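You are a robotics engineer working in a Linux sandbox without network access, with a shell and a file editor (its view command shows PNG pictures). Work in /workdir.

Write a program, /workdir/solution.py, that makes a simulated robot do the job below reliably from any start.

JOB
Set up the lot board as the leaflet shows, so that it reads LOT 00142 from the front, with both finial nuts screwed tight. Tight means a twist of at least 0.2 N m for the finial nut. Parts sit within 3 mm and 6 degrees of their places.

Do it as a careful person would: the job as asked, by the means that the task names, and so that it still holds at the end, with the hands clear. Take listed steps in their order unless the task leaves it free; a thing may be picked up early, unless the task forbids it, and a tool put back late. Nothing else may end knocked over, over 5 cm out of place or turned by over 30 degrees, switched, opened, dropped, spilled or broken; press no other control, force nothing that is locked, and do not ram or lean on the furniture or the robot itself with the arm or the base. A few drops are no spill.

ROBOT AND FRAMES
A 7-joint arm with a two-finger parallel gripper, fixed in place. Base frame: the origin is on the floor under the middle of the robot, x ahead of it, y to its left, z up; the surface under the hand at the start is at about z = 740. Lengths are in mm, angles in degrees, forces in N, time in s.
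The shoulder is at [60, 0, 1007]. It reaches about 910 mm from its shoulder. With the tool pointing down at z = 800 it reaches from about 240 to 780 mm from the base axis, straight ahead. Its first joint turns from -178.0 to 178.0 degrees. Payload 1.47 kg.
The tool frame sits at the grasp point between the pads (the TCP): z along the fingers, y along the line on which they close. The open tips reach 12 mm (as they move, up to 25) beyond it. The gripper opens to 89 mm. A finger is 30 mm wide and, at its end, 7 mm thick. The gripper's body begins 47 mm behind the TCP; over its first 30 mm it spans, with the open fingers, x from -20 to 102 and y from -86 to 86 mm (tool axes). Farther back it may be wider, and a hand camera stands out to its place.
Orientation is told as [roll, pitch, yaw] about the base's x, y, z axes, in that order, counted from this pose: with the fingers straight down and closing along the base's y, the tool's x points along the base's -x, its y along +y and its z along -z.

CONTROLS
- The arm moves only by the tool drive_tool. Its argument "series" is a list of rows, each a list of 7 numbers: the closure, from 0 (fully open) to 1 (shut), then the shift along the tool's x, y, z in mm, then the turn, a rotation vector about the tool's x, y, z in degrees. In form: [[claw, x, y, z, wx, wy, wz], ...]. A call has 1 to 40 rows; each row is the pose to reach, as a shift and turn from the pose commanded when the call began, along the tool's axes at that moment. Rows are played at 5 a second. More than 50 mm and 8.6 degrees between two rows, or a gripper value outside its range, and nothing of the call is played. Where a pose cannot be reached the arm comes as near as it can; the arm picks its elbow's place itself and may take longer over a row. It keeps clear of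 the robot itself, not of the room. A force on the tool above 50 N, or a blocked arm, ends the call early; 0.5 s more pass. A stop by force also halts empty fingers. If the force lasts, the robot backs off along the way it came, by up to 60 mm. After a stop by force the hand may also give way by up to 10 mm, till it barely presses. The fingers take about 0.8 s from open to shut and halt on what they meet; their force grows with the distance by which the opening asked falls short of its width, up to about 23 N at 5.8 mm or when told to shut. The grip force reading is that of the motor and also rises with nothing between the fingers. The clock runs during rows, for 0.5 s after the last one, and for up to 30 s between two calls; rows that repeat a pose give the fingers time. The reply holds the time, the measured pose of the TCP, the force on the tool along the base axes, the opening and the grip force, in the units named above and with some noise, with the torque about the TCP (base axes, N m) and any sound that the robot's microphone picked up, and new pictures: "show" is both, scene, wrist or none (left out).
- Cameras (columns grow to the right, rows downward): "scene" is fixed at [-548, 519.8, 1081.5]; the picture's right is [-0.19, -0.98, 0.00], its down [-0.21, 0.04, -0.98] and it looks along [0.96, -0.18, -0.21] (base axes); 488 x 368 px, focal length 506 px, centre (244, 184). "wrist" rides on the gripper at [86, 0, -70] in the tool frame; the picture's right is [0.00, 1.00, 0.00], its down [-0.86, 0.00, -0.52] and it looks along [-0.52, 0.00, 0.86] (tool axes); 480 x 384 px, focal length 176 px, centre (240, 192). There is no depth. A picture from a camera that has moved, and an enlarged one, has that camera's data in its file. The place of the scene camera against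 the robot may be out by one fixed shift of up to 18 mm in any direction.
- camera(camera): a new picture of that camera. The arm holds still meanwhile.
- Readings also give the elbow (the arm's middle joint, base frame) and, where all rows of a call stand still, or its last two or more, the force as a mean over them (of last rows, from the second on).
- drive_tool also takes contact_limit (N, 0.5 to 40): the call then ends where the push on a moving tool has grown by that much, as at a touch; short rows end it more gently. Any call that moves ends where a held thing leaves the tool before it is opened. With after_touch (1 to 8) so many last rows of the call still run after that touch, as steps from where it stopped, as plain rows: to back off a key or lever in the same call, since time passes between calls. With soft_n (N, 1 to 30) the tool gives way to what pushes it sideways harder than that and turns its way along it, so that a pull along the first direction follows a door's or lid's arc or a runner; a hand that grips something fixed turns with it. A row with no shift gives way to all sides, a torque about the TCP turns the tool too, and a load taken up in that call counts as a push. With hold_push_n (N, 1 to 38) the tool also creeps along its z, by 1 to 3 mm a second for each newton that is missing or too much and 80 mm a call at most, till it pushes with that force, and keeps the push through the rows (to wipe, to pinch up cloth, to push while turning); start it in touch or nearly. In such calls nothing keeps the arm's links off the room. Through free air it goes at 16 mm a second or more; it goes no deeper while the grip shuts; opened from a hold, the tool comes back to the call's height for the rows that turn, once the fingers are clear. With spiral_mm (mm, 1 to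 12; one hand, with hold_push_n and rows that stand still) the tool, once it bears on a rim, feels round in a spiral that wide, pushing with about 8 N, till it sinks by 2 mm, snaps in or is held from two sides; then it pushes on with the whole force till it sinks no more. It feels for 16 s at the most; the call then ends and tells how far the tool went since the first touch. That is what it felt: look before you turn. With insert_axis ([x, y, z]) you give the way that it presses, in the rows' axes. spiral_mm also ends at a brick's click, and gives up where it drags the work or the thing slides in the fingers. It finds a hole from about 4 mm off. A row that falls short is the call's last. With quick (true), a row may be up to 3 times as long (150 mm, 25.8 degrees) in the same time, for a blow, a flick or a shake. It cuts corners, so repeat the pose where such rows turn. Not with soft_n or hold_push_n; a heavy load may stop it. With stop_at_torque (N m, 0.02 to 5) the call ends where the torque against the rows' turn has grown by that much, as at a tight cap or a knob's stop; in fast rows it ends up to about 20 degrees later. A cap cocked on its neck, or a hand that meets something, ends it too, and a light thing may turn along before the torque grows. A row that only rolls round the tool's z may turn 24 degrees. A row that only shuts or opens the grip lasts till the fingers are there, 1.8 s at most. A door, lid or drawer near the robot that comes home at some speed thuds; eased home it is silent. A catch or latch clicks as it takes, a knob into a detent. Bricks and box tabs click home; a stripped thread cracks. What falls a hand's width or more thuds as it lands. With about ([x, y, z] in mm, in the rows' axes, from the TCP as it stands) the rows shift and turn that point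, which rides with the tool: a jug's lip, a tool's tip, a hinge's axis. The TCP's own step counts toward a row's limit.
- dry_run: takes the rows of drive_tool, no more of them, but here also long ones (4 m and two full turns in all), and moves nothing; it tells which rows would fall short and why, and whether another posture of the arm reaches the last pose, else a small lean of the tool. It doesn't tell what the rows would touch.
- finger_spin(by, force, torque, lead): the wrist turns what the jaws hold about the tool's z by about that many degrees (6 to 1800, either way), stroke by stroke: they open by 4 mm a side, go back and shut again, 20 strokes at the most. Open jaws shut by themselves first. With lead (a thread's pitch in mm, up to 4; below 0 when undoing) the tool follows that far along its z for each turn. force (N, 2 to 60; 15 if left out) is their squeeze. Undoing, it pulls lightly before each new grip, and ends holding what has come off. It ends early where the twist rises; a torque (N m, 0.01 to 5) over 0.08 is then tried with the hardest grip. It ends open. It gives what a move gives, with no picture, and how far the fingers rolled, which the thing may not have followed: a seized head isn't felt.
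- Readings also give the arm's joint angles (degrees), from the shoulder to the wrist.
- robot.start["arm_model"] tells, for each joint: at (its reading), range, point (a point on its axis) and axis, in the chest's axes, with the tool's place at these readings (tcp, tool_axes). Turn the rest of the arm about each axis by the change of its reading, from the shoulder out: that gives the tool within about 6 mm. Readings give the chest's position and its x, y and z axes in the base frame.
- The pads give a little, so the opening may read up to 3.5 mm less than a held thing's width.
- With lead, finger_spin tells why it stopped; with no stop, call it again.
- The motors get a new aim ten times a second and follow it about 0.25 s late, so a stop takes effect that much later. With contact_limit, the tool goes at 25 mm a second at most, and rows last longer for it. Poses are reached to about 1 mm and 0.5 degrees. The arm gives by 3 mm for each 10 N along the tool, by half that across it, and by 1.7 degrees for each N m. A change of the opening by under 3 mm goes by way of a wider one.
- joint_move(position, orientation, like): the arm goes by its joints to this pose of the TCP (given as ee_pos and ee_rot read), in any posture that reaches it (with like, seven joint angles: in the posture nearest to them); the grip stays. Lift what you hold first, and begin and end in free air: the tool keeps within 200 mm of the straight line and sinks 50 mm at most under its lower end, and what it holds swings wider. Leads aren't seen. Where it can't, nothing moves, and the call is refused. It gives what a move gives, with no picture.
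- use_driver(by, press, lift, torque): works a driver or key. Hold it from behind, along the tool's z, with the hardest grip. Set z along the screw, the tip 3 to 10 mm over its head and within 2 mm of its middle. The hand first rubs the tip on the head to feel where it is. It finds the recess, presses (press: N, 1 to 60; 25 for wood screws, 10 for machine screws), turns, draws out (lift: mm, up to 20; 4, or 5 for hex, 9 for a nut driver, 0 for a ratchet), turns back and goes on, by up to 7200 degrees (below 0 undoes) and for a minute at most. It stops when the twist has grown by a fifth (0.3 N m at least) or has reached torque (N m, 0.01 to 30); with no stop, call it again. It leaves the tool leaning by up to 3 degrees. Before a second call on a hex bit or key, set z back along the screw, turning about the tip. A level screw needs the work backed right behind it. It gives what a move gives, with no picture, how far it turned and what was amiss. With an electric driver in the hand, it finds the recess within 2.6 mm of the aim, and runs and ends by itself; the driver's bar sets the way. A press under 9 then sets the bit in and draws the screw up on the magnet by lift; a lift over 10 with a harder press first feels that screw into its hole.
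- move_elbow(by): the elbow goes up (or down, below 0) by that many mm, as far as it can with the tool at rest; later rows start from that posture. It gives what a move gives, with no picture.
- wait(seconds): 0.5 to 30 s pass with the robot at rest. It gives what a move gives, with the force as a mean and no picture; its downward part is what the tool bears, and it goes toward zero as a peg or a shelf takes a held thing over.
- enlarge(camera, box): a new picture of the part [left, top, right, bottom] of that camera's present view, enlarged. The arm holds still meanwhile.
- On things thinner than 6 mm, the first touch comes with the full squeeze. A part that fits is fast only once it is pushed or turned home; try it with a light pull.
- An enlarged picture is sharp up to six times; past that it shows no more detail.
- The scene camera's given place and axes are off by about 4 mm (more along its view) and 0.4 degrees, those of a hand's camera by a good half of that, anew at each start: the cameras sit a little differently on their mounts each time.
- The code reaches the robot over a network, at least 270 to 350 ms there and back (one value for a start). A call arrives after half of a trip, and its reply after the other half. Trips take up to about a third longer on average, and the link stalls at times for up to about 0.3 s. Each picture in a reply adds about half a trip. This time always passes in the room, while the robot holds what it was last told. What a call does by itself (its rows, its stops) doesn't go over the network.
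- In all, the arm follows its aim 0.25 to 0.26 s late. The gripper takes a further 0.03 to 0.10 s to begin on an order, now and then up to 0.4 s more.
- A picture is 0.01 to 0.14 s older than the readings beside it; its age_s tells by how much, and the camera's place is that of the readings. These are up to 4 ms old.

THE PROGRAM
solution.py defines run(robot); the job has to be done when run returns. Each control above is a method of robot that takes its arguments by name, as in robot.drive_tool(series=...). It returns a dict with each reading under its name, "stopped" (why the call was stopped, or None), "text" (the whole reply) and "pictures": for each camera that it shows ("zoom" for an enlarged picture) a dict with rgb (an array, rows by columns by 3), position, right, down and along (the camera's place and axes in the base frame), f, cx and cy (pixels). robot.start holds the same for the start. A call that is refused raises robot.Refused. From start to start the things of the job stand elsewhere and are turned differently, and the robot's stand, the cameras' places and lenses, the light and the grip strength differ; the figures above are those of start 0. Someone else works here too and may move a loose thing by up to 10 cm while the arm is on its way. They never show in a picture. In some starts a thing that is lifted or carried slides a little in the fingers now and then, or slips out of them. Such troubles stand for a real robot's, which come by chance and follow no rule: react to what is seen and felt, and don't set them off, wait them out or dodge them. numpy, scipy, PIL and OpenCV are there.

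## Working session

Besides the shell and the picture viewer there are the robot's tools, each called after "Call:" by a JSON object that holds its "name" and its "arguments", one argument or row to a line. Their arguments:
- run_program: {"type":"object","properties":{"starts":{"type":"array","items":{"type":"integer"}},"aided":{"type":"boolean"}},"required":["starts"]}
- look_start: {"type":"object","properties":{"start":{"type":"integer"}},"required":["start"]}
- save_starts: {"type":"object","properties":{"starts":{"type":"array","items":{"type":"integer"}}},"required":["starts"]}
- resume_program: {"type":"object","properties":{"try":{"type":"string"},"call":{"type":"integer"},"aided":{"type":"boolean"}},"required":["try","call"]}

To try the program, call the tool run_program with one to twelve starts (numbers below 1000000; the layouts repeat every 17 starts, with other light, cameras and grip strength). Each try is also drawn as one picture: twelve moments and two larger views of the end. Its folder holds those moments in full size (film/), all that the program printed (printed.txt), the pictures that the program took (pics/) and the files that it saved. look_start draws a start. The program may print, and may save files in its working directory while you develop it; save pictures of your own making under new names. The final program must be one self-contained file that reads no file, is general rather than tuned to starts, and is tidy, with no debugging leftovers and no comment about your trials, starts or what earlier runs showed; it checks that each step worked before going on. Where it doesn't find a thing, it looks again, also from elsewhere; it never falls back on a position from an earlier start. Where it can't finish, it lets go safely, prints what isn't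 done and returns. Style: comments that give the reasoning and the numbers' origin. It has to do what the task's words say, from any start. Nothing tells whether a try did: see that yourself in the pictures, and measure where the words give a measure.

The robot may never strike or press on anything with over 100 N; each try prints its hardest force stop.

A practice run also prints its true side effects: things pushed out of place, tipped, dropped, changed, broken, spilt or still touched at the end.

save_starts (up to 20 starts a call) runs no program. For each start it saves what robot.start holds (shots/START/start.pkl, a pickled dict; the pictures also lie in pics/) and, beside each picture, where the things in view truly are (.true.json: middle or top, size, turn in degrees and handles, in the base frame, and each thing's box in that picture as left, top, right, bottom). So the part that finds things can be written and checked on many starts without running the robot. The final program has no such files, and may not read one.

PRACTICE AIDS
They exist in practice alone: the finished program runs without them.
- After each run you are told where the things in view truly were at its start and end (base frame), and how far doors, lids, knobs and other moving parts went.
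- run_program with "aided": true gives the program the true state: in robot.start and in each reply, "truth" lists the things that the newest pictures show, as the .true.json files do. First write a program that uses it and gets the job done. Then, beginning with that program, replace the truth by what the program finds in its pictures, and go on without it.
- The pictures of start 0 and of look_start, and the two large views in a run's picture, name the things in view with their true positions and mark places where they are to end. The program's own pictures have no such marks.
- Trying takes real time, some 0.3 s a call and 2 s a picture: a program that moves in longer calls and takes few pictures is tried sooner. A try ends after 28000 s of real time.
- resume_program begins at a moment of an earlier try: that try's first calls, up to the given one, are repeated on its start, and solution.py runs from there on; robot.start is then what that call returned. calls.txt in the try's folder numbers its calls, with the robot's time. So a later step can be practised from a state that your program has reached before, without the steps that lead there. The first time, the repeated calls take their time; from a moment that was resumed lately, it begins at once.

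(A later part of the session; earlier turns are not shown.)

```bash
cd /workdir; cat dev/p1_see.py
```

```text
"""Sets up the lot board: tiles 0 0 1 4 2, the header bar, then both finial nuts.

Everything is found with the wrist camera: colour templates give a rough place, and
fitting a thing's edges gives the exact one. Lengths are in mm, angles in degrees.
A pose is a 4 x 4 matrix. A thing's own frame has its origin in the middle of its
foot, x along it (to the right as one reads it), z up, and its front towards -y.
"""
from contextlib import suppress

import cv2
import numpy as np
from scipy.optimize import least_squares
from scipy.spatial.transform import Rotation

# ---------------------------------------------------------------- the job's parts
NUMBER = "00142"
TABLE = 740.0                    # height of the table, as the task gives it

# Sizes measured on the parts.
TILE_W, TILE_T, TILE_H = 40.0, 6.0, 72.0
HOLDER_PITCH, HOLDER_FLOOR, HOLDER_TOP = 56.0, 6.0, 24.0
BASE_TOP, SLOT_PITCH, SLOT_FLOOR, SLOT_MOUTH = 13.0, 50.0, 24.0, 72.0
STUD_X, POST_TOP, STUD_TOP = 142.0, 98.0, 139.0
BAR_L, BAR_T, BAR_H = 312.0, 22.0, 28.0
NUT_D, NUT_H = 26.0, 34.0
SHEET_W, SHEET_H, SHEET_LEAN = 420.0, 297.0, 27.0   # the leaflet: A3, leaning back

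# The leaflet gives each digit a colour; 0 is white. These are the range of hue and the least
# strength in the plane of log(red/green) and log(green/blue), seen from the table's colour.
# The ranges allow for over-exposure, which clips the red; the woods are paler than 1 and 2.
TILE_HUES = {"1": (77, 110, 0.58), "2": (33, 75, 0.36), "4": (135, 172, 0.22),
             "7": (-150, -108, 0.3), "9": (-72, -20, 0.22)}

# The middle lines of the digits' strokes on a tile's front, as x and z. Digits sit 1.5 mm
# below the tile's middle, which tells even a 0's top from its foot.
STROKES = {"0": [(-7.5, 22), (-7.5, 47), (-4, 52), (4, 52), (7.5, 47), (7.5, 22), (4, 17), (-4, 17), (-7.5, 22)],
           "1": [(-7, 48), (1, 52), (1, 16)],
           "2": [(-7, 45), (-5, 51), (4, 52), (7, 44), (-6, 17), (8, 17)],
           "4": [(9, 27), (-8, 27), (3, 52), (4, 16)]}


# ---------------------------------------------------------------- geometry
def pose(xyz=(0, 0, 0), yaw=0.0, pitch=0.0, roll=0.0):
    T = np.eye(4)
    T[:3, :3] = Rotation.from_euler("xyz", [roll, pitch, yaw], degrees=True).as_matrix()
    T[:3, 3] = xyz
    return T


def shift(x=0.0, y=0.0, z=0.0):
    return pose((x, y, z))


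def nudge(six):
    """The pose made by three shifts and a rotation vector."""
    T = np.eye(4)
    T[:3, :3] = Rotation.from_rotvec(six[3:], degrees=True).as_matrix()
    T[:3, 3] = six[:3]
    return T


def six_of(T):
    return np.r_[T[:3, 3], Rotation.from_matrix(T[:3, :3]).as_rotvec(degrees=True)]


def inv(T):
    return np.linalg.inv(T)


def apply(T, points):
    return np.asarray(points, float) @ T[:3, :3].T + T[:3, 3]


def wrap(angle):
    return (angle + 180.0) % 360.0 - 180.0


def yaw_of(T):
    """Taken from the y axis, which stays level when a hand or a part leans."""
    return np.degrees(np.arctan2(-T[0, 1], T[1, 1]))


def gap(A, B):
    return np.linalg.norm(A[:3, 3] - B[:3, 3])


def lattice(xs, ys, zs):
    return np.stack(np.meshgrid(xs, ys, zs, indexing="ij"), -1).reshape(-1, 3).astype(float)


def box(x, y, z):
    """Low and high corner; a single number stands for the range from -n to n."""
    return np.array([(-v, v) if np.isscalar(v) else sorted(v) for v in (x, y, z)], float).T


def corners(low_high):
    return lattice(*low_high.T)


def hidden(points, boxes, eye):
    """Which points have one of the boxes between them and the eye."""
    ray = eye - points
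    ray[np.abs(ray) < 1e-6] = 1e-6
    out = np.zeros(len(points), bool)
    for low, high in boxes:
        a, b = (low + 0.05 - points) / ray, (high - 0.05 - points) / ray
        enter, leave = np.minimum(a, b).max(1), np.maximum(a, b).min(1)
        out |= (leave > enter) & (leave > 0) & (enter < 1)
    return out


class Shape:
    """Boxes, upright rods (x, y, radius, z0, z1), level rings and balls (x, y, z, radius).

    covers are boxes that only hide; hull is points that span the shape.
    """

    def __init__(self, boxes=(), rods=(), rings=(), balls=(), covers=(), hull=None, spacing=4.0):
        self.boxes, self.rods, self.rings, self.balls = [*boxes, *covers], rods, rings, balls
        self.hull = np.vstack([corners(b) for b in boxes] if hull is None else hull)
        self.points, self.tangents = [np.zeros((0, 3))], [np.zeros((0, 3))]
        for low, high in boxes:
            for axis in range(3):
                count = max(2, round((high[axis] - low[axis]) / spacing))
                along = low[axis] + (np.arange(count) + 0.5) / count * (high[axis] - low[axis])
                edge = lattice(*[along if k == axis else (low[k], high[k]) for k in range(3)])
                self.points.append(edge)
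                self.tangents.append(np.tile(np.eye(3)[axis], (len(edge), 1)))

    def outline(self, eye):
        """The points on edges that show from the eye, and each edge's direction."""
        points, tangents = list(self.points), list(self.tangents)
        turn = np.radians(np.arange(0, 360, 10))[:, None]
        ex, ey, ez = np.eye(3)
        circles = [(np.array([x, y, z]), r, ex, ey) for x, y, z, r in self.rings]
        for *centre, r in self.balls:
            view = eye - centre
            sine = r / np.linalg.norm(view)
            view = view * sine / r
            u = np.cross(view, ey) / np.linalg.norm(np.cross(view, ey))
            circles.append((centre + view * r * sine, r * np.sqrt(1 - sine ** 2), u, np.cross(view, u)))
        for centre, r, u, v in circles:
            points.append(centre + r * (np.cos(turn) * u + np.sin(turn) * v))
            tangents.append(np.cos(turn) * v - np.sin(turn) * u)
        for x, y, r, z0, z1 in self.rods:
            side = np.cross(eye - (x, y, 0), ez)
            for sign in (-1, 1):
                points.append(lattice([x], [y], np.linspace(z0, z1, 10))
                              + sign * r * side / max(np.linalg.norm(side), 1e-6))
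                tangents.append(np.tile(ez, (10, 1)))
        points, tangents = np.vstack(points), np.vstack(tangents)
        seen = ~hidden(points, self.boxes, eye)
        ray = (eye - points) / np.linalg.norm(eye - points, axis=1, keepdims=True)
        for *centre, r in self.balls:
            ahead = ((centre - points) * ray).sum(1)
            miss = np.linalg.norm(centre - points - ahead[:, None] * ray, axis=1)
            seen &= (ahead < 0) | (miss > r - 0.1)
        for x, y, r, z0, z1 in self.rods:
            probe = points + ray
            seen &= ((np.hypot(probe[:, 0] - x, probe[:, 1] - y) > r - 0.05)
                     | (probe[:, 2] > z1) | (probe[:, 2] < z0 - 2))
        return points[seen], tangents[seen]


def tile_box(x=0.0, z=0.0):
    return box((x - TILE_W / 2, x + TILE_W / 2), TILE_T / 2, (z, z + TILE_H))


def slot_x(slot):
    return (slot - 2) * SLOT_PITCH


def frame_shape(filled=(), bar=False):
    """The frame with tiles in some slots, and perhaps with the header bar on.

    The sizes are those at which its rounded edges show. Tiles and bar have play, so
    they only hide what is behind them.
    """
    boxes = [box(164.7, 47.7, (0, 13.6)), box(154.8, 18.2, (13.6, 25.7)), box(131, (3.5, 8.5), (25.7, 67))]
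    for x in (-STUD_X, STUD_X):
        boxes.append(box((x - 10.7, x + 10.7), 10.4, (25.7, 97)))
    for x in slot_x(np.arange(6) - 0.5):        # the brass strips flare forward at the top
        boxes.append(box((x - 8.1, x + 8.1), (-7, -3.3), (25.7, 65)))
        boxes.append(box((x - 8.1, x + 8.1), (-8.9, -5.2), (69, 70)))
    covers = [tile_box(slot_x(slot), SLOT_FLOOR) for slot in filled]
    if bar:
        covers.append(box(BAR_L / 2 + 1, BAR_T / 2 + 1, (POST_TOP - 1, POST_TOP + BAR_H)))
    return Shape(boxes, covers=covers)


def holder_length(places):
    return places * HOLDER_PITCH + 8


def holder_shape(places, tile_xs=()):
    half = holder_length(places) / 2
    boxes = [box(half, 25, (0, HOLDER_FLOOR))]
    boxes += [box(half, (side * 3.5, side * 16), (HOLDER_FLOOR, HOLDER_TOP)) for side in (-1, 1)]
    return Shape(boxes + [tile_box(x, HOLDER_FLOOR) for x in tile_xs])


TILE = Shape([tile_box()], spacing=1.5)
BAR = Shape([box(BAR_L / 2, BAR_T / 2, (0, BAR_H))],
            rings=[(x, 0, BAR_H, 5) for x in (-STUD_X, STUD_X)])
NUT = Shape(rods=[(0, 0, 12.8, 2, 14)], rings=[(0, 0, 1.4, 12.5), (0, 0, 16.2, 12.5)],
            balls=[(0, 0, 23.3, 11.3)],
            hull=[apply(pose(yaw=yaw), [(12, 0, 0), (12.8, 0, 15.5), (11, 0, 26), (8, 0, 31.3), (3, 0, 34.2)])
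                  for yaw in range(0, 360, 30)])


def tip_reach(opening):
    """How far the fingertips lie beyond the TCP: 24.5 mm when near shut, 12 when open."""
    return np.interp(opening, [30, 50, 70, 89], [24.5, 23, 19, 12])


def hand_boxes(opening):
    """Fingers, knuckles and palm in the tool frame, as far as the camera sees them."""
    tip, half = tip_reach(opening), opening / 2
    boxes = [box(40, 75, (-120, -47))]
    for side in (-1, 1):
        boxes.append(box(17, (side * (half - 0.5), side * (half + 11)), (-50, tip + 1.5)))
        boxes.append(box(22, (side * (half + 1), side * (half + 24)), (-50, tip - 28)))
        boxes.append(box(22, (side * 12, side * (half + 55)), (-60, tip - 52)))
    return boxes


# ---------------------------------------------------------------- pictures
def ramp(value, zero, one):
    return np.clip((value - zero) / (one - zero), 0, 1)


# How much a colour (brightness, red over green, green over blue, each as a logarithm
# and less the table's) looks like a material. Each ramp lies between the values
# measured on that material and on the one most like it.
MATERIALS = {
    "table": lambda l, a, b: ramp(np.hypot(a, b), 0.09, 0.05),
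    "dark wood": lambda l, a, b: (ramp(a, 0.05, 0.11) * ramp(b, 0.2, 0.13) * ramp(b, -0.2, -0.13)),
    "light wood": lambda l, a, b: (ramp(a, 0.07, 0.12) * ramp(b, 0.11, 0.18) * ramp(b, 0.45, 0.35)),
    "brass": lambda l, a, b: ramp(b, 0.28, 0.42) * ramp(a, -0.1, 0.0) * ramp(a, 0.38, 0.28),
    "paper": lambda l, a, b: (ramp(b, -0.02, -0.06) * ramp(l, -0.45, -0.25)
                              * ramp(np.hypot(a, b), 0.3, 0.22) * ramp(a, 0.06, 0.02)),
}


def tile_colour(digit):
    if digit == "0":
        return MATERIALS["paper"]
    low, high, least = TILE_HUES[digit]

    def likeness(l, a, b):
        hue = np.degrees(np.arctan2(b, a))
        return ramp(np.minimum(hue - low, high - hue), -2, 2) * ramp(np.hypot(a, b) - least, -0.04, 0.04)
    return likeness


MATERIALS.update({digit: tile_colour(digit) for digit in ["0", *TILE_HUES]})


class Optics:
    """What is learnt about this camera: its error on the mount and the table's tint in it."""

    def __init__(self):
        self.mount = np.zeros(6)
        self.tint = None


class View:
    """One wrist picture, with the hand's pose and opening at that time."""

    def __init__(self, picture, tool, opening, optics):
        self.tool, self.optics = tool, optics
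        self.f, self.centre = picture["f"], np.array([picture["cx"], picture["cy"]])
        self.given = np.eye(4)
        self.given[:3] = np.column_stack([picture[k] for k in ("right", "down", "along", "position")])
        logs = np.log(cv2.GaussianBlur(picture["rgb"].astype(np.float32), (0, 0), 0.7) + 8)
        self.colour = np.dstack([logs.mean(2), logs[..., 0] - logs[..., 1], logs[..., 1] - logs[..., 2]])
        self.size = np.array(self.colour.shape[1::-1])
        self.screens = [(tool, hand_boxes(opening))]        # poses and boxes that block the view

    def camera(self, mount=None):
        return self.given @ nudge(self.optics.mount if mount is None else mount)

    def eye(self):
        return self.camera()[:3, 3]

    def project(self, points, mount=None):
        """Pixels and depths."""
        local = apply(inv(self.camera(mount)), points)
        return self.centre + self.f * local[:, :2] / np.maximum(local[:, 2:], 1.0), local[:, 2]

    def shows(self, points, margin=2):
        """Which points lie in the picture and not behind the hand."""
        pixels, depth = self.project(points)
        seen = (depth > 20) & (pixels > margin).all(1) & (pixels < self.size - margin).all(1)
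        for T, boxes in self.screens:
            seen[seen] = ~hidden(apply(inv(T), points[seen]), boxes, apply(inv(T), self.eye()))
        return seen

    def sample(self, pixels):
        """Colours at a 2-D array of pixel positions (a pixel's middle is at .5)."""
        pixels = (pixels - 0.5).astype(np.float32)
        return cv2.remap(self.colour, pixels[..., 0], pixels[..., 1], cv2.INTER_LINEAR,
                         borderMode=cv2.BORDER_REPLICATE)

    def colours(self, points):
        """Colours at these points less the table's, whose brightness varies by picture."""
        thin = self.colour[::4, ::4].reshape(-1, 3)
        table = np.linalg.norm(thin[:, 1:] - self.optics.tint[1:], axis=1) < 0.04
        level = np.median(thin[table, 0]) if table.mean() > 0.03 else self.optics.tint[0]
        pixels = self.project(points)[0]
        padded = np.resize(pixels, (len(pixels) // 1000 + 1, 1000, 2))   # remap wants a sheet
        return self.sample(padded).reshape(-1, 3)[:len(pixels)] - [level, *self.optics.tint[1:]]


def table_tint(colours):
    """The commonest tan among these colours; floor, walls and paper are all greyer."""
    tan = colours[(colours[:, 2] > 0.08) & (colours[:, 2] < 0.45) & (colours[:, 0] > 4.2)]
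    if len(tan) < 20:
        return np.median(colours, 0)
    tint = np.percentile(tan, [50, 70], axis=0)[[0, 0, 1], [0, 1, 2]]
    for _ in range(6):
        distance = np.linalg.norm(tan[:, 1:] - tint[1:], axis=1)
        tint = np.median(tan[distance <= max(0.035, distance.min())], 0)
    return tint


def likeness(views, points, *materials):
    """For each material how much each point looks like it, over the views; NaN if unseen."""
    total, count = np.zeros((len(materials), len(points))), np.zeros(len(points))
    for view in views:
        seen = view.shows(points)
        if seen.any():
            colours = view.colours(points[seen]).T
            total[:, seen] += [MATERIALS[name](*colours) for name in materials]
            count += seen
    return total / np.where(count > 0, count, np.nan)


def share(views, points, material):
    """The share of the points seen that look like the material; 0 if few are seen."""
    values = likeness(views, points, material)[0]
    return np.nanmean(values) if np.isfinite(values).mean() > 0.25 else 0.0


# ---------------------------------------------------------------- exact places: edges
def find_edges(view, shape, T, reach):
    """For each outline point in view, the nearest clear edge within reach (mm) across it."""
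    points, tangents = shape.outline(apply(inv(T), view.eye()))
    world = apply(T, points)
    pixels, depth = view.project(world)
    along = view.project(apply(T, points + tangents))[0] - pixels
    length = np.linalg.norm(along, axis=1)
< truncated lines 353-467 >
...len(self.cells), bool)

    def maps(self, height, *materials):
        values = np.nan_to_num(likeness(self.views, self.cells + [0, 0, height], *materials))
        values[:, self.taken] = 0
        return values.reshape(len(materials), len(self.axis), -1).astype(np.float32)

    def take(self, T, x, y):
        """Leaves a rectangle that is already explained out of later searches."""
        low, high = box(x, y, 1e3)
        local = apply(inv(T), self.cells)
        self.taken |= ((local > low) & (local < high)).all(1)

    def match(self, terms, size, yaws, count=3):
        """The best few places as (score, pose).

        A term is (map, region, weight): the map's mean over the region, which is a
        test of a thing's own x and y.
        """
        ticks = np.arange(-np.ceil(size / CELL), np.ceil(size / CELL) + 1) * CELL
        cells = lattice(ticks, ticks, [0])
        best = np.full(terms[0][0].shape, -np.inf)
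        best_yaw = np.zeros_like(best)
        for yaw in yaws:
            x, y, _ = apply(pose(yaw=-yaw), cells).T
            score = 0
            for values, region, weight in terms:
                kernel = region(x, y).reshape(len(ticks), -1).astype(np.float32)
                score = score + weight * cv2.filter2D(values, -1, kernel / kernel.sum(),
                                                      borderType=cv2.BORDER_CONSTANT)
            best_yaw[score > best] = yaw
            best = np.maximum(best, score)
        best, found = best.ravel(), []
        for _ in range(count):
            k = best.argmax()
            found.append((best[k], pose(self.cells[k], best_yaw.flat[k])))
            best[np.linalg.norm(self.cells - self.cells[k], axis=1) < max(25, size / 5)] = -np.inf
        return found

    def match_slab(self, values, length, width, count=3):
        """An oblong of one material with none of it at its sides or ends.

        The bands start 9 mm out, as side faces show there when seen at a slant.
        """
        a, b = length / 2, width / 2
        terms = [(values, lambda x, y: (abs(x) < a) & (abs(y) < b), 1.0),
                 (values, lambda x, y: (abs(x) < a) & (abs(abs(y) - b - 15) < 6), -0.7),
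                 (values, lambda x, y: (abs(abs(x) - a - 12) < 9) & (abs(y) < b), -0.3)]
        return self.match(terms, np.hypot(a + 22, b + 22), np.arange(0, 180, 2.5), count)


ROUGH = (9, 6, 4, 3, 2)     # edge reaches from a template's place, which is good to some 8 mm
ABOUT_TURN = pose(yaw=180)
END_OVER_END = pose((0, 0, TILE_H), pitch=180)


def best_fit(views, shape, candidates, least_score, free=ON_TABLE):
    """Of the template matches, the one whose edges fit best; None if none does."""
    fits = [(*fit(views, shape, T, free, ROUGH), score) for score, T in candidates
            if score > least_score]
    fits = [(support + score, T) for T, support, score in fits if support > 0.3]
    return max(fits, key=lambda pair: pair[0])[1] if fits else None


def find_frame(plan, shape):
    """The frame's pose. Its front is the side that has the brass strips."""
    T = best_fit(plan.views, shape, plan.match_slab(plan.maps(10, "dark wood")[0], 330, 96), 0.45)
    if T is None:
        return None
    return max((fit(plan.views, shape, T @ turn, reaches=(3, 2))[0] for turn in (np.eye(4), ABOUT_TURN)),
               key=lambda T: front_brass(plan.views, T))


def front_brass(views, T):
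    tops = lattice(np.add.outer(slot_x(np.arange(6) - 0.5), [-4, 0, 4]).ravel(), [-7], [SLOT_MOUTH])
    return share(views, apply(T, tops), "brass")


def find_leaflet(plan):
    """The pose of the sheet's lower edge, where paper meets table over 420 mm."""
    paper, table = plan.maps(0, "paper", "table")
    half = SHEET_W / 2
    terms = [(paper, lambda x, y: (abs(x) < half) & (abs(y - 9) < 9), 1.0),
             (paper, lambda x, y: (abs(x) < half) & (abs(y + 9) < 9), -1.0),
             (paper, lambda x, y: (abs(abs(x) - half - 20) < 15) & (abs(y - 9) < 9), -0.5),
             (plan.maps(0, "dark wood")[0], lambda x, y: (abs(x) < half) & (abs(y - 80) < 40), 1.0)]
    score, T = plan.match(terms, half + 40, np.arange(0, 360, 3), 1)[0]
    return T if score > 0.45 else None


def find_table_edge(plan):
    """The pose of the table's near edge, the longest straight one, with y pointing onto the table."""
    table = likeness(plan.views, plan.cells, "table")[0].reshape(len(plan.axis), -1)
    slope = np.nan_to_num(np.stack(np.gradient(table), -1)).reshape(-1, 2)
    edge = np.linalg.norm(slope, axis=1) > 0.1

    def straightness(yaw):
        inward = pose(yaw=yaw)[:2, 1]
        votes, at = np.histogram(plan.cells[edge, :2] @ inward, np.arange(0, 450, 2 * CELL),
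                                 weights=slope[edge] @ inward)
        return votes.max(), yaw, at[votes.argmax()]

    _, yaw, near = max(straightness(yaw) for yaw in np.arange(0, 360, 0.5))
    return pose(yaw=yaw) @ shift(0, near, TABLE)


def find_walls(plan, edge, things):
    """Poses of the walls at the table's ends, with y pointing into the wall.

    An end is the first line across the table, beyond the things on it, at which the colour
    changes; a wall is grey beyond it.
    """
    walls = []
    for side in (-1, 1):
        last = max(side * apply(inv(edge), things)[:, 0])
        strip = apply(edge, lattice(side * (last + np.arange(0, 400, 2)), np.arange(20, 400, 5), [0]))
        colours = np.full((len(strip), 3), np.nan)
        for view in sorted(plan.views, key=lambda view: view.shows(strip).sum()):
            colours[view.shows(strip)] = view.colours(strip)[view.shows(strip)]
        colours = colours.reshape(200, -1, 3)
        steps = colours[4:] - colours[:-4]
        rows = np.flatnonzero(np.isfinite(steps[..., 0]).sum(1) > 12)
        change = np.linalg.norm(np.nanmedian(steps[rows], 1), axis=1)
        for row in rows[change > 0.1][:1]:      # bare table gives 0.04 at most, an end 0.18 or more
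            if np.hypot(*np.nanmedian(colours[row + 4:row + 30], (0, 1))[1:]) < 0.16:
                walls.append(edge @ pose((side * (last + 2 * row + 8), 0, 0), -90 * side))
    return walls


def find_bar(plan):
    """The header bar's pose, which end is which not yet known."""
    wood = plan.maps(BAR_H / 2, "dark wood")[0]
    return best_fit(plan.views, BAR, plan.match_slab(wood, BAR_L, BAR_T), 0.4)


def find_nuts(plan):
    """Brass dots with table around them, which the frame's and the leaflet's brass lacks."""
    brass, table = plan.maps(NUT_H / 2, "brass", "table")
    terms = [(brass, lambda x, y: np.hypot(x, y) < 11, 1.0),
             (table, lambda x, y: abs(np.hypot(x, y) - 27) < 5, 0.6),
             (brass, lambda x, y: abs(np.hypot(x, y) - 27) < 5, -1.0)]
    return [T for score, T in plan.match(terms, 33, [0], 2) if score > 1.15]      # full marks: 1.6


def read_tiles(views, T, places):
    """The tiles that stand in a holder, as (digit, x), told by the colour of their tops."""
    half = holder_length(places) / 2
    xs = np.arange(-half - 10, half + 11)
    digits = ["0", *TILE_HUES]
    tops = apply(T, lattice(xs, [0], [HOLDER_FLOOR + TILE_H - 1.5]))
    values = likeness(views, tops, *digits)
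    values[1:] = np.fmax(values[1:], likeness(views, tops - [0, 0, 10], *TILE_HUES))    # faces don't glare
    inside, beside = np.ones(41), np.r_[np.ones(6), np.zeros(41), np.ones(6)]
    seen = np.maximum(np.convolve(np.isfinite(values[0]), inside, "same"), 25)   # part may be hidden
    scores = np.array([np.convolve(row, inside, "same") / seen - np.convolve(row, beside, "same") / 60
                       for row in np.nan_to_num(values)]) * (np.abs(xs) < half - 20)
    tiles = []
    while scores.max() > 0.45:
        row, k = np.unravel_index(scores.argmax(), scores.shape)
        tiles.append((digits[row], xs[k]))
        scores[:, np.abs(xs - xs[k]) < TILE_W] = 0
    return sorted(tiles, key=lambda tile: tile[1])


def fit_holder(views, T, places, tile_xs=None):
    """A holder's pose, support and tiles. Its many parallel edges call for several starts."""
    if tile_xs is None:
        tile_xs = (np.arange(places) - (places - 1) / 2) * HOLDER_PITCH
    starts = [T @ pose((0, y, 0), yaw) for y in (-7, 0, 7) for yaw in (-2, 2)]
    T, support = max((fit(views, holder_shape(places, tile_xs), start, reaches=(6, 4, 2))
                      for start in starts), key=lambda result: result[1])
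    return T, support, read_tiles(views, T, places)


def find_holders(plan, count=2):
    """The holders as (pose, places, tiles); the set has one for three tiles and one for four."""
    holders = []
    for _ in range(count):
        wood = plan.maps(HOLDER_TOP / 2, "light wood", *TILE_HUES)
        wood = np.minimum(wood[0] + 0.5 * wood[1:].sum(0), 1)       # tiles hide part of the wood
        # The short template also fits inside the long holder, so length earns a bonus.
        score, T, places = max(((*plan.match_slab(wood, holder_length(places), 44, 1)[0], places)
                                for places in (3, 4)), key=lambda c: c[0] + 0.04 * c[2])
        if score > 0.35:
            T, _, tiles = fit_holder(plan.views, T, places)
            plan.take(T, holder_length(places) / 2 + 10, 35)
            holders.append((T, places, tiles))
    return holders


def face_brightness(view, T, xs, y, zs):
    """Brightness over the face of a thing that the view sees, and whether that is its front."""
    front = apply(inv(T), view.eye())[1] < 0
    points = apply(T, lattice(xs, [-y if front else y], zs))
    return view.colours(points)[view.shows(points), 0], front


def tile_facing(view, T):
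    """The tile's pose, turned if need be so that its digit is on the front; None if unclear."""
    light, front = face_brightness(view, T, np.arange(-15, 16), TILE_T / 2, np.arange(26, 60))
    if len(light) < 500:
        return None
    ink = np.mean(light < np.percentile(light, 80) - 0.5)       # a digit inks a sixth or so
    note('ink', round(ink, 3), front)
    if 0.02 < ink < 0.05:
        return None
    return T if (ink >= 0.05) == front else T @ ABOUT_TURN


def bar_facing(view, T):
    """The bar's pose, turned so that the pale LOT plate is on its front; None if unclear."""
    zs = np.arange(8, 21)
    middle, front = face_brightness(view, T, np.arange(-32, 33), BAR_T / 2, zs)
    flanks, _ = face_brightness(view, T, np.r_[-75:-50, 50:75], BAR_T / 2, zs)
    if len(middle) < 400 or len(flanks) < 200:
        return None
    paler = np.percentile(middle, 70) - np.percentile(flanks, 70)
    note('paler', round(paler, 3), front)
    if 0.2 < paler < 0.35:
        return None
    return T if (paler >= 0.35) == front else T @ ABOUT_TURN


def stroke_ink(view, T, digit):
    """How much darker than the rest of the tile's front the digit's strokes are."""
    line = np.array([(x, -TILE_T / 2, z) for x, z in STROKES[digit]])
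    line = apply(T, np.linspace(line[:-1], line[1:], 10).reshape(-1, 3))
    face = apply(T, lattice(np.arange(-15, 16), [-TILE_T / 2], np.arange(14, 58)))
    return np.percentile(view.colours(face)[:, 0], 70) - view.colours(line)[:, 0].mean()


# ---------------------------------------------------------------- parts that lie anyhow
COMPASS = np.array([pose(yaw=yaw)[:2, 0] for yaw in range(0, 360, 20)]).T
# Points 1 mm apart in what the pads can bear on.
CORES = {TILE: lattice(np.arange(-19.5, 20), np.arange(-2.5, 3), np.arange(0.5, TILE_H)),
         NUT: lattice(np.arange(-12.5, 13), np.arange(-1.5, 2), np.arange(1.5, 16))}


def find_patches(view, material, middle, half, step):
    """The patches of a material as they show against the table, each as points, largest first."""
    ticks = np.arange(-half, half, step)
    cells = lattice(middle[0] + ticks, middle[1] + ticks, [TABLE])
    mask = np.uint8(likeness([view], cells, material)[0] > 0.5).reshape(len(ticks), -1)
    count, labels = cv2.connectedComponents(cv2.morphologyEx(mask, cv2.MORPH_OPEN, np.ones((3, 3))))
    return sorted((cells[labels.ravel() == k] for k in range(1, count)), key=len, reverse=True)


def silhouette_poses(views, shape, material, near):
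    """Poses that explain a part's silhouettes, each taken as its extent in 18 directions."""
    patches = [(view.eye(), find_patches(view, material, near, 100, 1)) for view in views]
    extents = [(eye, (found[0][:, :2] @ COMPASS).max(0) + 0.5) for eye, found in patches if found]
    if len(extents) < 2:
        return []
    centre = (shape.hull.min(0) + shape.hull.max(0)) / 2

    def placed(step, start):
        return start @ nudge(step) @ shift(*-centre)

    def misses(step, start):
        points = apply(placed(step, start), shape.hull)
        cast = [eye + (points - eye) * (eye[2] - TABLE) / (eye[2] - points[:, 2:]) for eye, _ in extents]
        return np.r_[np.ravel([(c[:, :2] @ COMPASS).max(0) - e for c, (_, e) in zip(cast, extents)]),
                     5 * min(0, points[:, 2].min() - TABLE), 0.01 * step]

    starts = [pose(near + [0, 0, 15], yaw, 0, roll) for yaw in range(0, 360, 45) for roll in (15, 60, 90)]
    solved = sorted(((least_squares(misses, np.zeros(6), args=(start,), loss="soft_l1", max_nfev=25), start)
                     for start in starts), key=lambda pair: pair[0].cost)
    return [placed(result.x, start) for result, start in solved[:5]]


def fit_loose(views, shape, material, near):
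    """The pose of a part near a point on the table, whichever way up it is; None if it isn't there."""
    fits = [fit(views, shape, T, LOOSE, (3, 2, 1)) for T in silhouette_poses(views, shape, material, near)]
    # One that stands on or beside something may show little but its top.
    plan = Plan(views, near, 120)
    top, length, width = (TILE_H - 1, TILE_W, TILE_T) if shape is TILE else (NUT_H - 11, 20, 20)
    for height in (0, HOLDER_FLOOR, BASE_TOP, SLOT_FLOOR):
        _, T = plan.match_slab(plan.maps(height + top, material)[0], length, width, 1)[0]
        T = fit_near(views, shape, shift(z=height) @ T, ON_TABLE, (4, 2), (-3, 3), (-2, 2))[0]
        fits.append(fit(views, shape, T, LOOSE, (2, 1)))
    for T, support in sorted(fits, key=lambda result: -result[1]):
        body = apply(T, CORES[shape])
        colour = share(views, body[np.argsort(body[:, 2])[-500:]], material)       # shade tints its sides
        note('  loose', apply(T, shape.hull.mean(0)), T[2, :3], support, colour)
        if support > 0.55 and colour > 0.4:     # other things give a support of 0.3 at most
            return T
    return None


def rested(T, shape):
    """The pose set square, and on the table, where it is that within what pictures can tell."""
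    axis = np.argmax(np.abs(T[2, :3]))
    up = T[:3, axis] * np.sign(T[2, axis])
    if up[2] < np.cos(np.radians(5)):
        return T
    about = shift(*apply(T, shape.hull).mean(0))
    T = about @ nudge(np.r_[0, 0, 0, np.degrees(np.cross(up, (0, 0, 1)))]) @ inv(about) @ T
    height = apply(T, shape.hull)[:, 2].min() - TABLE
    return shift(z=-height) @ T if height < 3 else T
```

```bash
cd /workdir; sed -n 345,470p dev/p1_see.py; cat dev/p2_arm.py
```

```text
# ---------------------------------------------------------------- exact places: edges
def find_edges(view, shape, T, reach):
    """For each outline point in view, the nearest clear edge within reach (mm) across it."""
    points, tangents = shape.outline(apply(inv(T), view.eye()))
    world = apply(T, points)
    pixels, depth = view.project(world)
    along = view.project(apply(T, points + tangents))[0] - pixels
    length = np.linalg.norm(along, axis=1)
    keep = view.shows(world, margin=4) & (length * depth / view.f > 0.25)    # not seen end on
    if not keep.any():
        return None
    points, pixels, scale = points[keep], pixels[keep], depth[keep] / view.f
    along = along[keep] / length[keep, None]
    across = along[:, ::-1] * [-1, 1]
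    radius = np.clip(reach / scale, 2, 40)[:, None]
    steps = np.arange(-np.ceil(radius.max()) - 1.5, np.ceil(radius.max()) + 1.6, 0.5)
    line = pixels[:, None] + across[:, None] * steps[:, None]
    profile = np.mean([view.sample(line + k * along[:, None]) for k in (-1.5, 0, 1.5)], 0)
    # Shadows change only the brightness, so a change of colour counts for more.
    slope = np.linalg.norm((profile[:, 2:] - profile[:, :-2]) * [1, 2, 2], axis=2)
    before, here, after = slope[:, :-2], slope[:, 1:-1], slope[:, 2:]
    steps = steps[2:-2]
    peak = (here >= before) & (here > after) & (here > 0.035) & (np.abs(steps) <= radius)
    score = peak * np.minimum(here, 0.25) * np.exp(-(steps / radius) ** 2)
    pick = np.arange(len(score)), score.argmax(1)
    bend = np.minimum(before[pick] - 2 * here[pick] + after[pick], -1e-6)
    offset = steps[pick[1]] + 0.25 * (before[pick] - after[pick]) / bend
    return dict(view=view, points=points, found=score[pick] > 0, across=across, scale=scale,
                target=pixels + across * offset[:, None])


ON_TABLE, UPRIGHT, SLIDING, LOOSE = (0, 1, 5), (0, 1), (2,), range(6)      # free parts of a nudge


def fit(views, shape, T, free=ON_TABLE, reaches=(5, 3, 2, 1), calibrate=False):
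    """Moves the pose until the shape's edges lie on the pictures' edges.

    Returns the pose and its support: the share of the outline that has an edge right on
    it. As a long thing fits its own long edges anywhere, each free shift gets its own share
    and their geometric mean counts. With calibrate, the camera's error on its mount is solved for as well.
    """
    optics, free = views[0].optics, list(free)
    for reach in reaches:
        matches = [m for m in (find_edges(view, shape, T, reach) for view in views) if m]
        if sum(m["found"].sum() for m in matches) < 8:
            return T, 0.0
        found = np.concatenate([m["found"] for m in matches])

        def unpack(x):
            step = np.zeros(6)
            step[free] = x[:len(free)]
            return T @ nudge(step), optics.mount + (x[len(free):] if calibrate else 0)

        def misses(moved, mount=None):
            return np.concatenate([((m["view"].project(apply(moved, m["points"]), mount)[0] - m["target"])
                                    * m["across"]).sum(1) * m["scale"] for m in matches])

        def costs(x):
            # Weak pulls keep what the pictures don't fix; the mount is good to
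            # some 3 mm and 0.3 degrees.
            moved, mount = unpack(x)
            return np.r_[misses(moved, mount)[found], 0.05 * x, mount * [0.1, 0.1, 0.1, 1, 1, 1] * calibrate]

        T, optics.mount = unpack(least_squares(costs, np.zeros(len(free) + 6 * calibrate), loss="cauchy",
                                               f_scale=reach / 4, max_nfev=15).x)
    left = misses(T)
    close = found & (np.abs(left) < np.maximum(0.6, 0.8 * np.concatenate([m["scale"] for m in matches])))
    weights = [(misses(T @ shift(*np.eye(3)[k])) - left) ** 2 + 1e-9 for k in free if k < 3]
    shares = [np.average(close, weights=w) for w in weights]
    return T, np.prod(shares) ** (1 / len(shares))


def fit_near(views, shape, T, free, reaches, xs=(0,), ys=(0,), zs=(0,)):
    """The best fit from several starts, since parallel edges can catch a single one."""
    return max((fit(views, shape, T @ shift(*start), free, reaches) for start in lattice(xs, ys, zs)),
               key=lambda result: result[1])


def hole_centre(view, T):
    """The point, within 5 mm of T, round which the colours change in rings; None if there is none.

    A chamfered hole shows several rims, 4 to 6 mm from its middle, and a fit of one circle
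    would catch different ones on different sides.
    """
    ticks = np.arange(-12, 12.05, 0.1)
    points = apply(T, lattice(ticks, ticks, [0]))
    patch = view.colours(points).reshape(len(ticks), -1, 3).astype(np.float32)
    radius = np.hypot(*np.meshgrid(ticks, ticks))
    rings = [np.float32(abs(radius - r) < 0.15) for r in np.arange(3.8, 6.2, 0.3)]
    means = [cv2.filter2D(patch, -1, ring / ring.sum()) for ring in rings]
    contrast = np.sqrt((np.diff(means, axis=0) ** 2).sum((0, 3))) * (radius < 5)
    return points[contrast.argmax()] if contrast.max() > 0.3 else None      # holes 0.5 up, wood 0.1


def stud_centre(view, T):
    """The middle of the brightest brass near T; None if that isn't a stud's top.

    The flat top has 27 square mm; where no light glances off it, the whole stud's 50 look alike.
    """
    disc = lattice(*[np.arange(-7, 7.1, 0.2)] * 2, [0])
    disc = disc[np.hypot(*disc.T[:2]) < 7]
    for _ in range(5):
        light, _, yellow = view.colours(apply(T, disc)).T
        brass = np.maximum(ramp(yellow, 0.18, 0.3), ramp(light - np.median(light), 0.5, 0.65))   # glare bleaches it
        if (brass > 0.5).sum() < 100:
            return None
        weights = brass * ramp(light - np.percentile(light[brass > 0.5], 80), -0.3, -0.15)
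        T = T @ shift(*weights @ disc / weights.sum())
    return T[:3, 3] if 18 < weights.sum() * 0.2 ** 2 < 60 else None


# ---------------------------------------------------------------- rough places: colour
CELL = 3.0      # mm; a quarter of the narrowest band that a template tests


class Plan:
    """A square of the table as seen from above."""

    def __init__(self, views, middle, half):
        self.views = views
        self.axis = np.arange(-half, half + 1, CELL)
        self.cells = lattice(middle[0] + self.axis, middle[1] + self.axis, [TABLE])
        self.taken = np.zeros(len(self.cells), bool)

    def maps(self, height, *materials):
        values = np.nan_to_num(likeness(self.views, self.cells + [0, 0, height], *materials))

# ---------------------------------------------------------------- the arm
SHOULDER = np.array([60.0, 0.0])
FINGERS_DOWN = np.diag([-1.0, 1.0, -1.0, 1.0])
CAMERA_ON_HAND = np.array([86.0, 0.0, -70.0])
FULL_OPENING = 88.5


class Trouble(Exception):
    """A step has failed in a way that another try may mend."""


class GiveUp(Exception):
    """The job can't be finished."""


def hand(xyz, yaw, lean=0.0):
    """A tool pose with the fingers down; lean swings their tips towards the camera's side."""
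    return pose(xyz, yaw) @ FINGERS_DOWN @ pose(pitch=lean)


def raised(T, by):
    return shift(z=by) @ T


def at_height(T, z):
    return raised(T, z - T[2, 3])


def polar(T):
    x, y = T[:2, 3] - SHOULDER
    return np.hypot(x, y), np.degrees(np.arctan2(y, x))


def from_polar(radius, bearing, z):
    return np.r_[SHOULDER + radius * pose(yaw=bearing)[:2, 0], z]


def wrist_roll(T):
    """Roughly the last joint's angle at a pose, with the elbow up. It ends at 175 degrees."""
    return wrap(polar(T)[1] - yaw_of(T) - 180)


def stretch(T):
    """The wrist joint's distance from the shoulder, 649 mm at full stretch (from arm_model).

    That joint lies 247 mm behind the TCP and 76 mm off the tool's axis, on the shoulder's side.
    """
    top = apply(T, (0, 0, -247)) - (*SHOULDER, 1007)
    along = top @ T[:3, 2]
    return np.hypot(along, np.sqrt(top @ top - along ** 2) - 76)


def within_reach(T):
    """The pose with its fingers swung outwards as far as is needed to reach it."""
    about = pose(T[:3, 3], polar(T)[1])
    for _ in range(60):
        if stretch(T) < 630:
            break
        T = about @ pose(pitch=-0.5) @ inv(about) @ T
    return T


def hand_hull(opening):
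    """Points on the hand in the tool frame: fingers, palm, camera, the box opposite it, wrist."""
    tip, half = tip_reach(opening), opening / 2
    both = np.array([-1, 1])
    return np.vstack([
        lattice([-15, 0, 15], np.outer(both, [half, half + 7]).ravel(), [tip, tip - 15]),
        lattice([-17, 0, 17], both * (half + 18), [tip - 30, tip - 50]),
        lattice([-20, 0, 20], np.linspace(-1, 1, 11) * (55 + 0.7 * half), [-47, -77]),
        lattice(np.linspace(20, 102, 8), np.linspace(-24, 24, 5), [-47, -75, -100]),
        lattice([-62, -45], [-18, 0, 18], [-80, -120]),
        *[apply(pose(yaw=yaw), lattice([48], [0], [-90, -125, -160, -220, -285])) for yaw in range(0, 360, 30)]])


class Arm:
    """Moves to poses in the base frame, always reckoned from the measured pose."""

    def __init__(self, robot):
        self.robot, self.optics = robot, Optics()
        self.claw = 0.0
        self.load = None        # the Part in the fingers
        self.held_at = 0.0      # the opening at which it was gripped
        self.read(robot.start)

    def read(self, reply):
        self.reply = reply
        roll, pitch, yaw = reply["ee_rot"]
        self.T = pose(reply["ee_pos"], yaw, pitch, roll) @ FINGERS_DOWN
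        self.opening = reply["gripper_width"]
        return reply

    def ask(self, control, **arguments):
        try:
            return self.read(control(**arguments))
        except self.robot.Refused as why:
            raise Trouble(f"the arm refused a move: {why}")

    def drive(self, poses, **options):
        """Plays the poses as rows; tells whether the call was stopped early."""
        rows = [[float(self.claw), *map(float, six_of(inv(self.T) @ T))] for T in poses]
        reply = self.ask(self.robot.drive_tool, series=rows, **options)
        note('STOP', reply["stopped"], tell(self.T), self.opening, reply['time_s']) if reply["stopped"] and 'as much as was asked' not in reply["stopped"] else None
        # The pads give 3.5 mm at most, and a nut's ball is 4 mm thinner than its drum.
        if self.load and self.opening < max(2, self.held_at - 8):
            note('DROP', reply['time_s'], tell(self.T))
            part, self.load = self.load, None
            part.T, part.lost = self.T @ part.in_hand, True
            raise Trouble(f"the {part.name} slipped out of the fingers")
        return bool(reply["stopped"])

    def follow(self, poses, **options):
        """Plays a path of any length; tells whether it was stopped early."""
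        poses = [within_reach(T) for T in poses]
        while poses:
            # A call takes 40 rows, and a rotation vector less than half a turn.
            count = 1
            while (count < min(len(poses), 40)
                   and np.linalg.norm(six_of(inv(self.T) @ poses[count])[3:]) < 160):
                count += 1
            if self.drive(poses[:count], **options):
                return True
            if gap(self.T, poses[count - 1]) > 15:
                note('SHORT', self.reply['text'], tell(poses[count - 1]), stretch(poses[count - 1]))
                raise Trouble("the arm fell short of a pose")
            poses = poses[count:]
        return False

    def line(self, goal, step=30.0, **options):
        """A straight move in steps of so many mm; tells whether it was stopped early."""
        move = six_of(inv(self.T) @ goal)
        count = int(max(np.linalg.norm(move[:3]) / step, np.linalg.norm(move[3:]) / 6)) + 1
        return self.follow([self.T @ nudge(move * (k + 1) / count) for k in range(count)], **options)

    def free_line(self, goal, step=30.0):
        if self.line(goal, step):
            raise Trouble(f"a move was stopped: {self.reply['stopped']}")

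    def ease(self, goal):
        """Slowly up to a touch, giving way sideways, so that chamfers can lead a part in."""
        self.line(goal, 2, contact_limit=8, soft_n=2)

    def settle(self, goal, point=(0, 0, 0), within=0.5):
        """Corrects the joints' play until a point in the tool frame is where it should be."""
        for _ in range(4):
            if (np.linalg.norm((apply(self.T, point) - apply(goal, point))[..., :2], axis=-1).max() < within
                    and gap(self.T, goal) < 1.5):
                break
            self.free_line(goal)

    def swing_path(self, goal, inset=0.0):
        """An arc round the shoulder, eased at both ends, that keeps the wrist within its range.

        inset draws the middle of the arc towards the shoulder.
        """
        def parts(T):
            return np.array([*polar(T), T[2, 3], wrist_roll(T)])

        def tilt(T):
            return six_of(inv(hand(T[:3, 3], yaw_of(T))) @ T)

        start, end = parts(self.T), parts(goal)
        joint = self.reply["joint angles"][6]
        start[3] = joint + wrap(start[3] - joint)
        change, tilting = end - start, tilt(goal) - tilt(self.T)
        length = np.linalg.norm([abs(change[0]) + 3 * inset, change[2],
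                                 np.radians(change[1]) * max(start[0], end[0])])
        turn = np.linalg.norm([change[1] - change[3], *tilting[3:]])
        count = int(1.57 * max(length / 42, turn / 7)) + 1        # easing peaks at pi/2 of the mean
        poses = []
        for t in (1 - np.cos(np.pi * np.arange(1, count + 1) / count)) / 2:
            radius, bearing, z, roll = start + t * change
            poses.append(hand(from_polar(radius - inset * np.sin(np.pi * t), bearing, z),
                              bearing - roll - 180) @ nudge(tilt(self.T) + t * tilting))
        return poses

    def open_to(self, opening):
        claw = np.clip(1 - opening / FULL_OPENING, 0, 1)
        if claw != self.claw:
            self.claw = claw
            self.drive([self.T] * 4)

    def pixels(self, T, points):
        """Where points would fall in the whole wrist picture from a tool pose, and their depth."""
        local = apply(inv(T @ self.mounting), points)
        depth = np.maximum(local[:, 2:], 30)
        return self.lens[1:] + self.lens[0] * local[:, :2] / depth, depth

    def would_show(self, T, points):
        """The share of the points that the camera would see from a tool pose."""
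        inside = (np.abs(self.pixels(T, points)[0] / self.lens[1:] - 1) < 0.92).all(1)
        return np.mean(inside & ~hidden(apply(inv(T), points), hand_boxes(self.opening), CAMERA_ON_HAND))

    def look(self, points=None, margin=15.0):
        """A wrist picture, enlarged to the given points plus a margin in mm."""
        if points is None:
            return self.picture((100, 0, 380, 224))         # all that lies above the fingertips
        pixels, depth = self.pixels(self.T, points)
        pad = self.lens[0] * margin / depth
        size = 2 * self.lens[1:]
        low, high = np.clip((pixels - pad).min(0), 0, size), np.clip((pixels + pad).max(0), 0, size)
        half = size / 2 * np.clip(((high - low) / size).max(), 1 / 6, 1)    # sharp up to six times
        middle = np.clip((low + high) / 2, half, size - half)
        return self.picture((*(middle - half), *(middle + half)))

    def picture(self, area):
        reply = self.robot.enlarge(camera="wrist", box=[int(round(v)) for v in area])
        picture = reply["pictures"]["zoom"]
        view = View(picture, self.T, self.opening, self.optics)
        note_view(self, reply)
        if self.load:
            view.screens.append((self.T @ self.load.in_hand, [self.load.bounds]))
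        return view

    def learn_camera(self):
        picture = self.robot.start["pictures"]["wrist"]
        self.mounting = inv(self.T) @ View(picture, self.T, self.opening, self.optics).given
        self.lens = np.array([picture["f"], picture["cx"], picture["cy"]])
```

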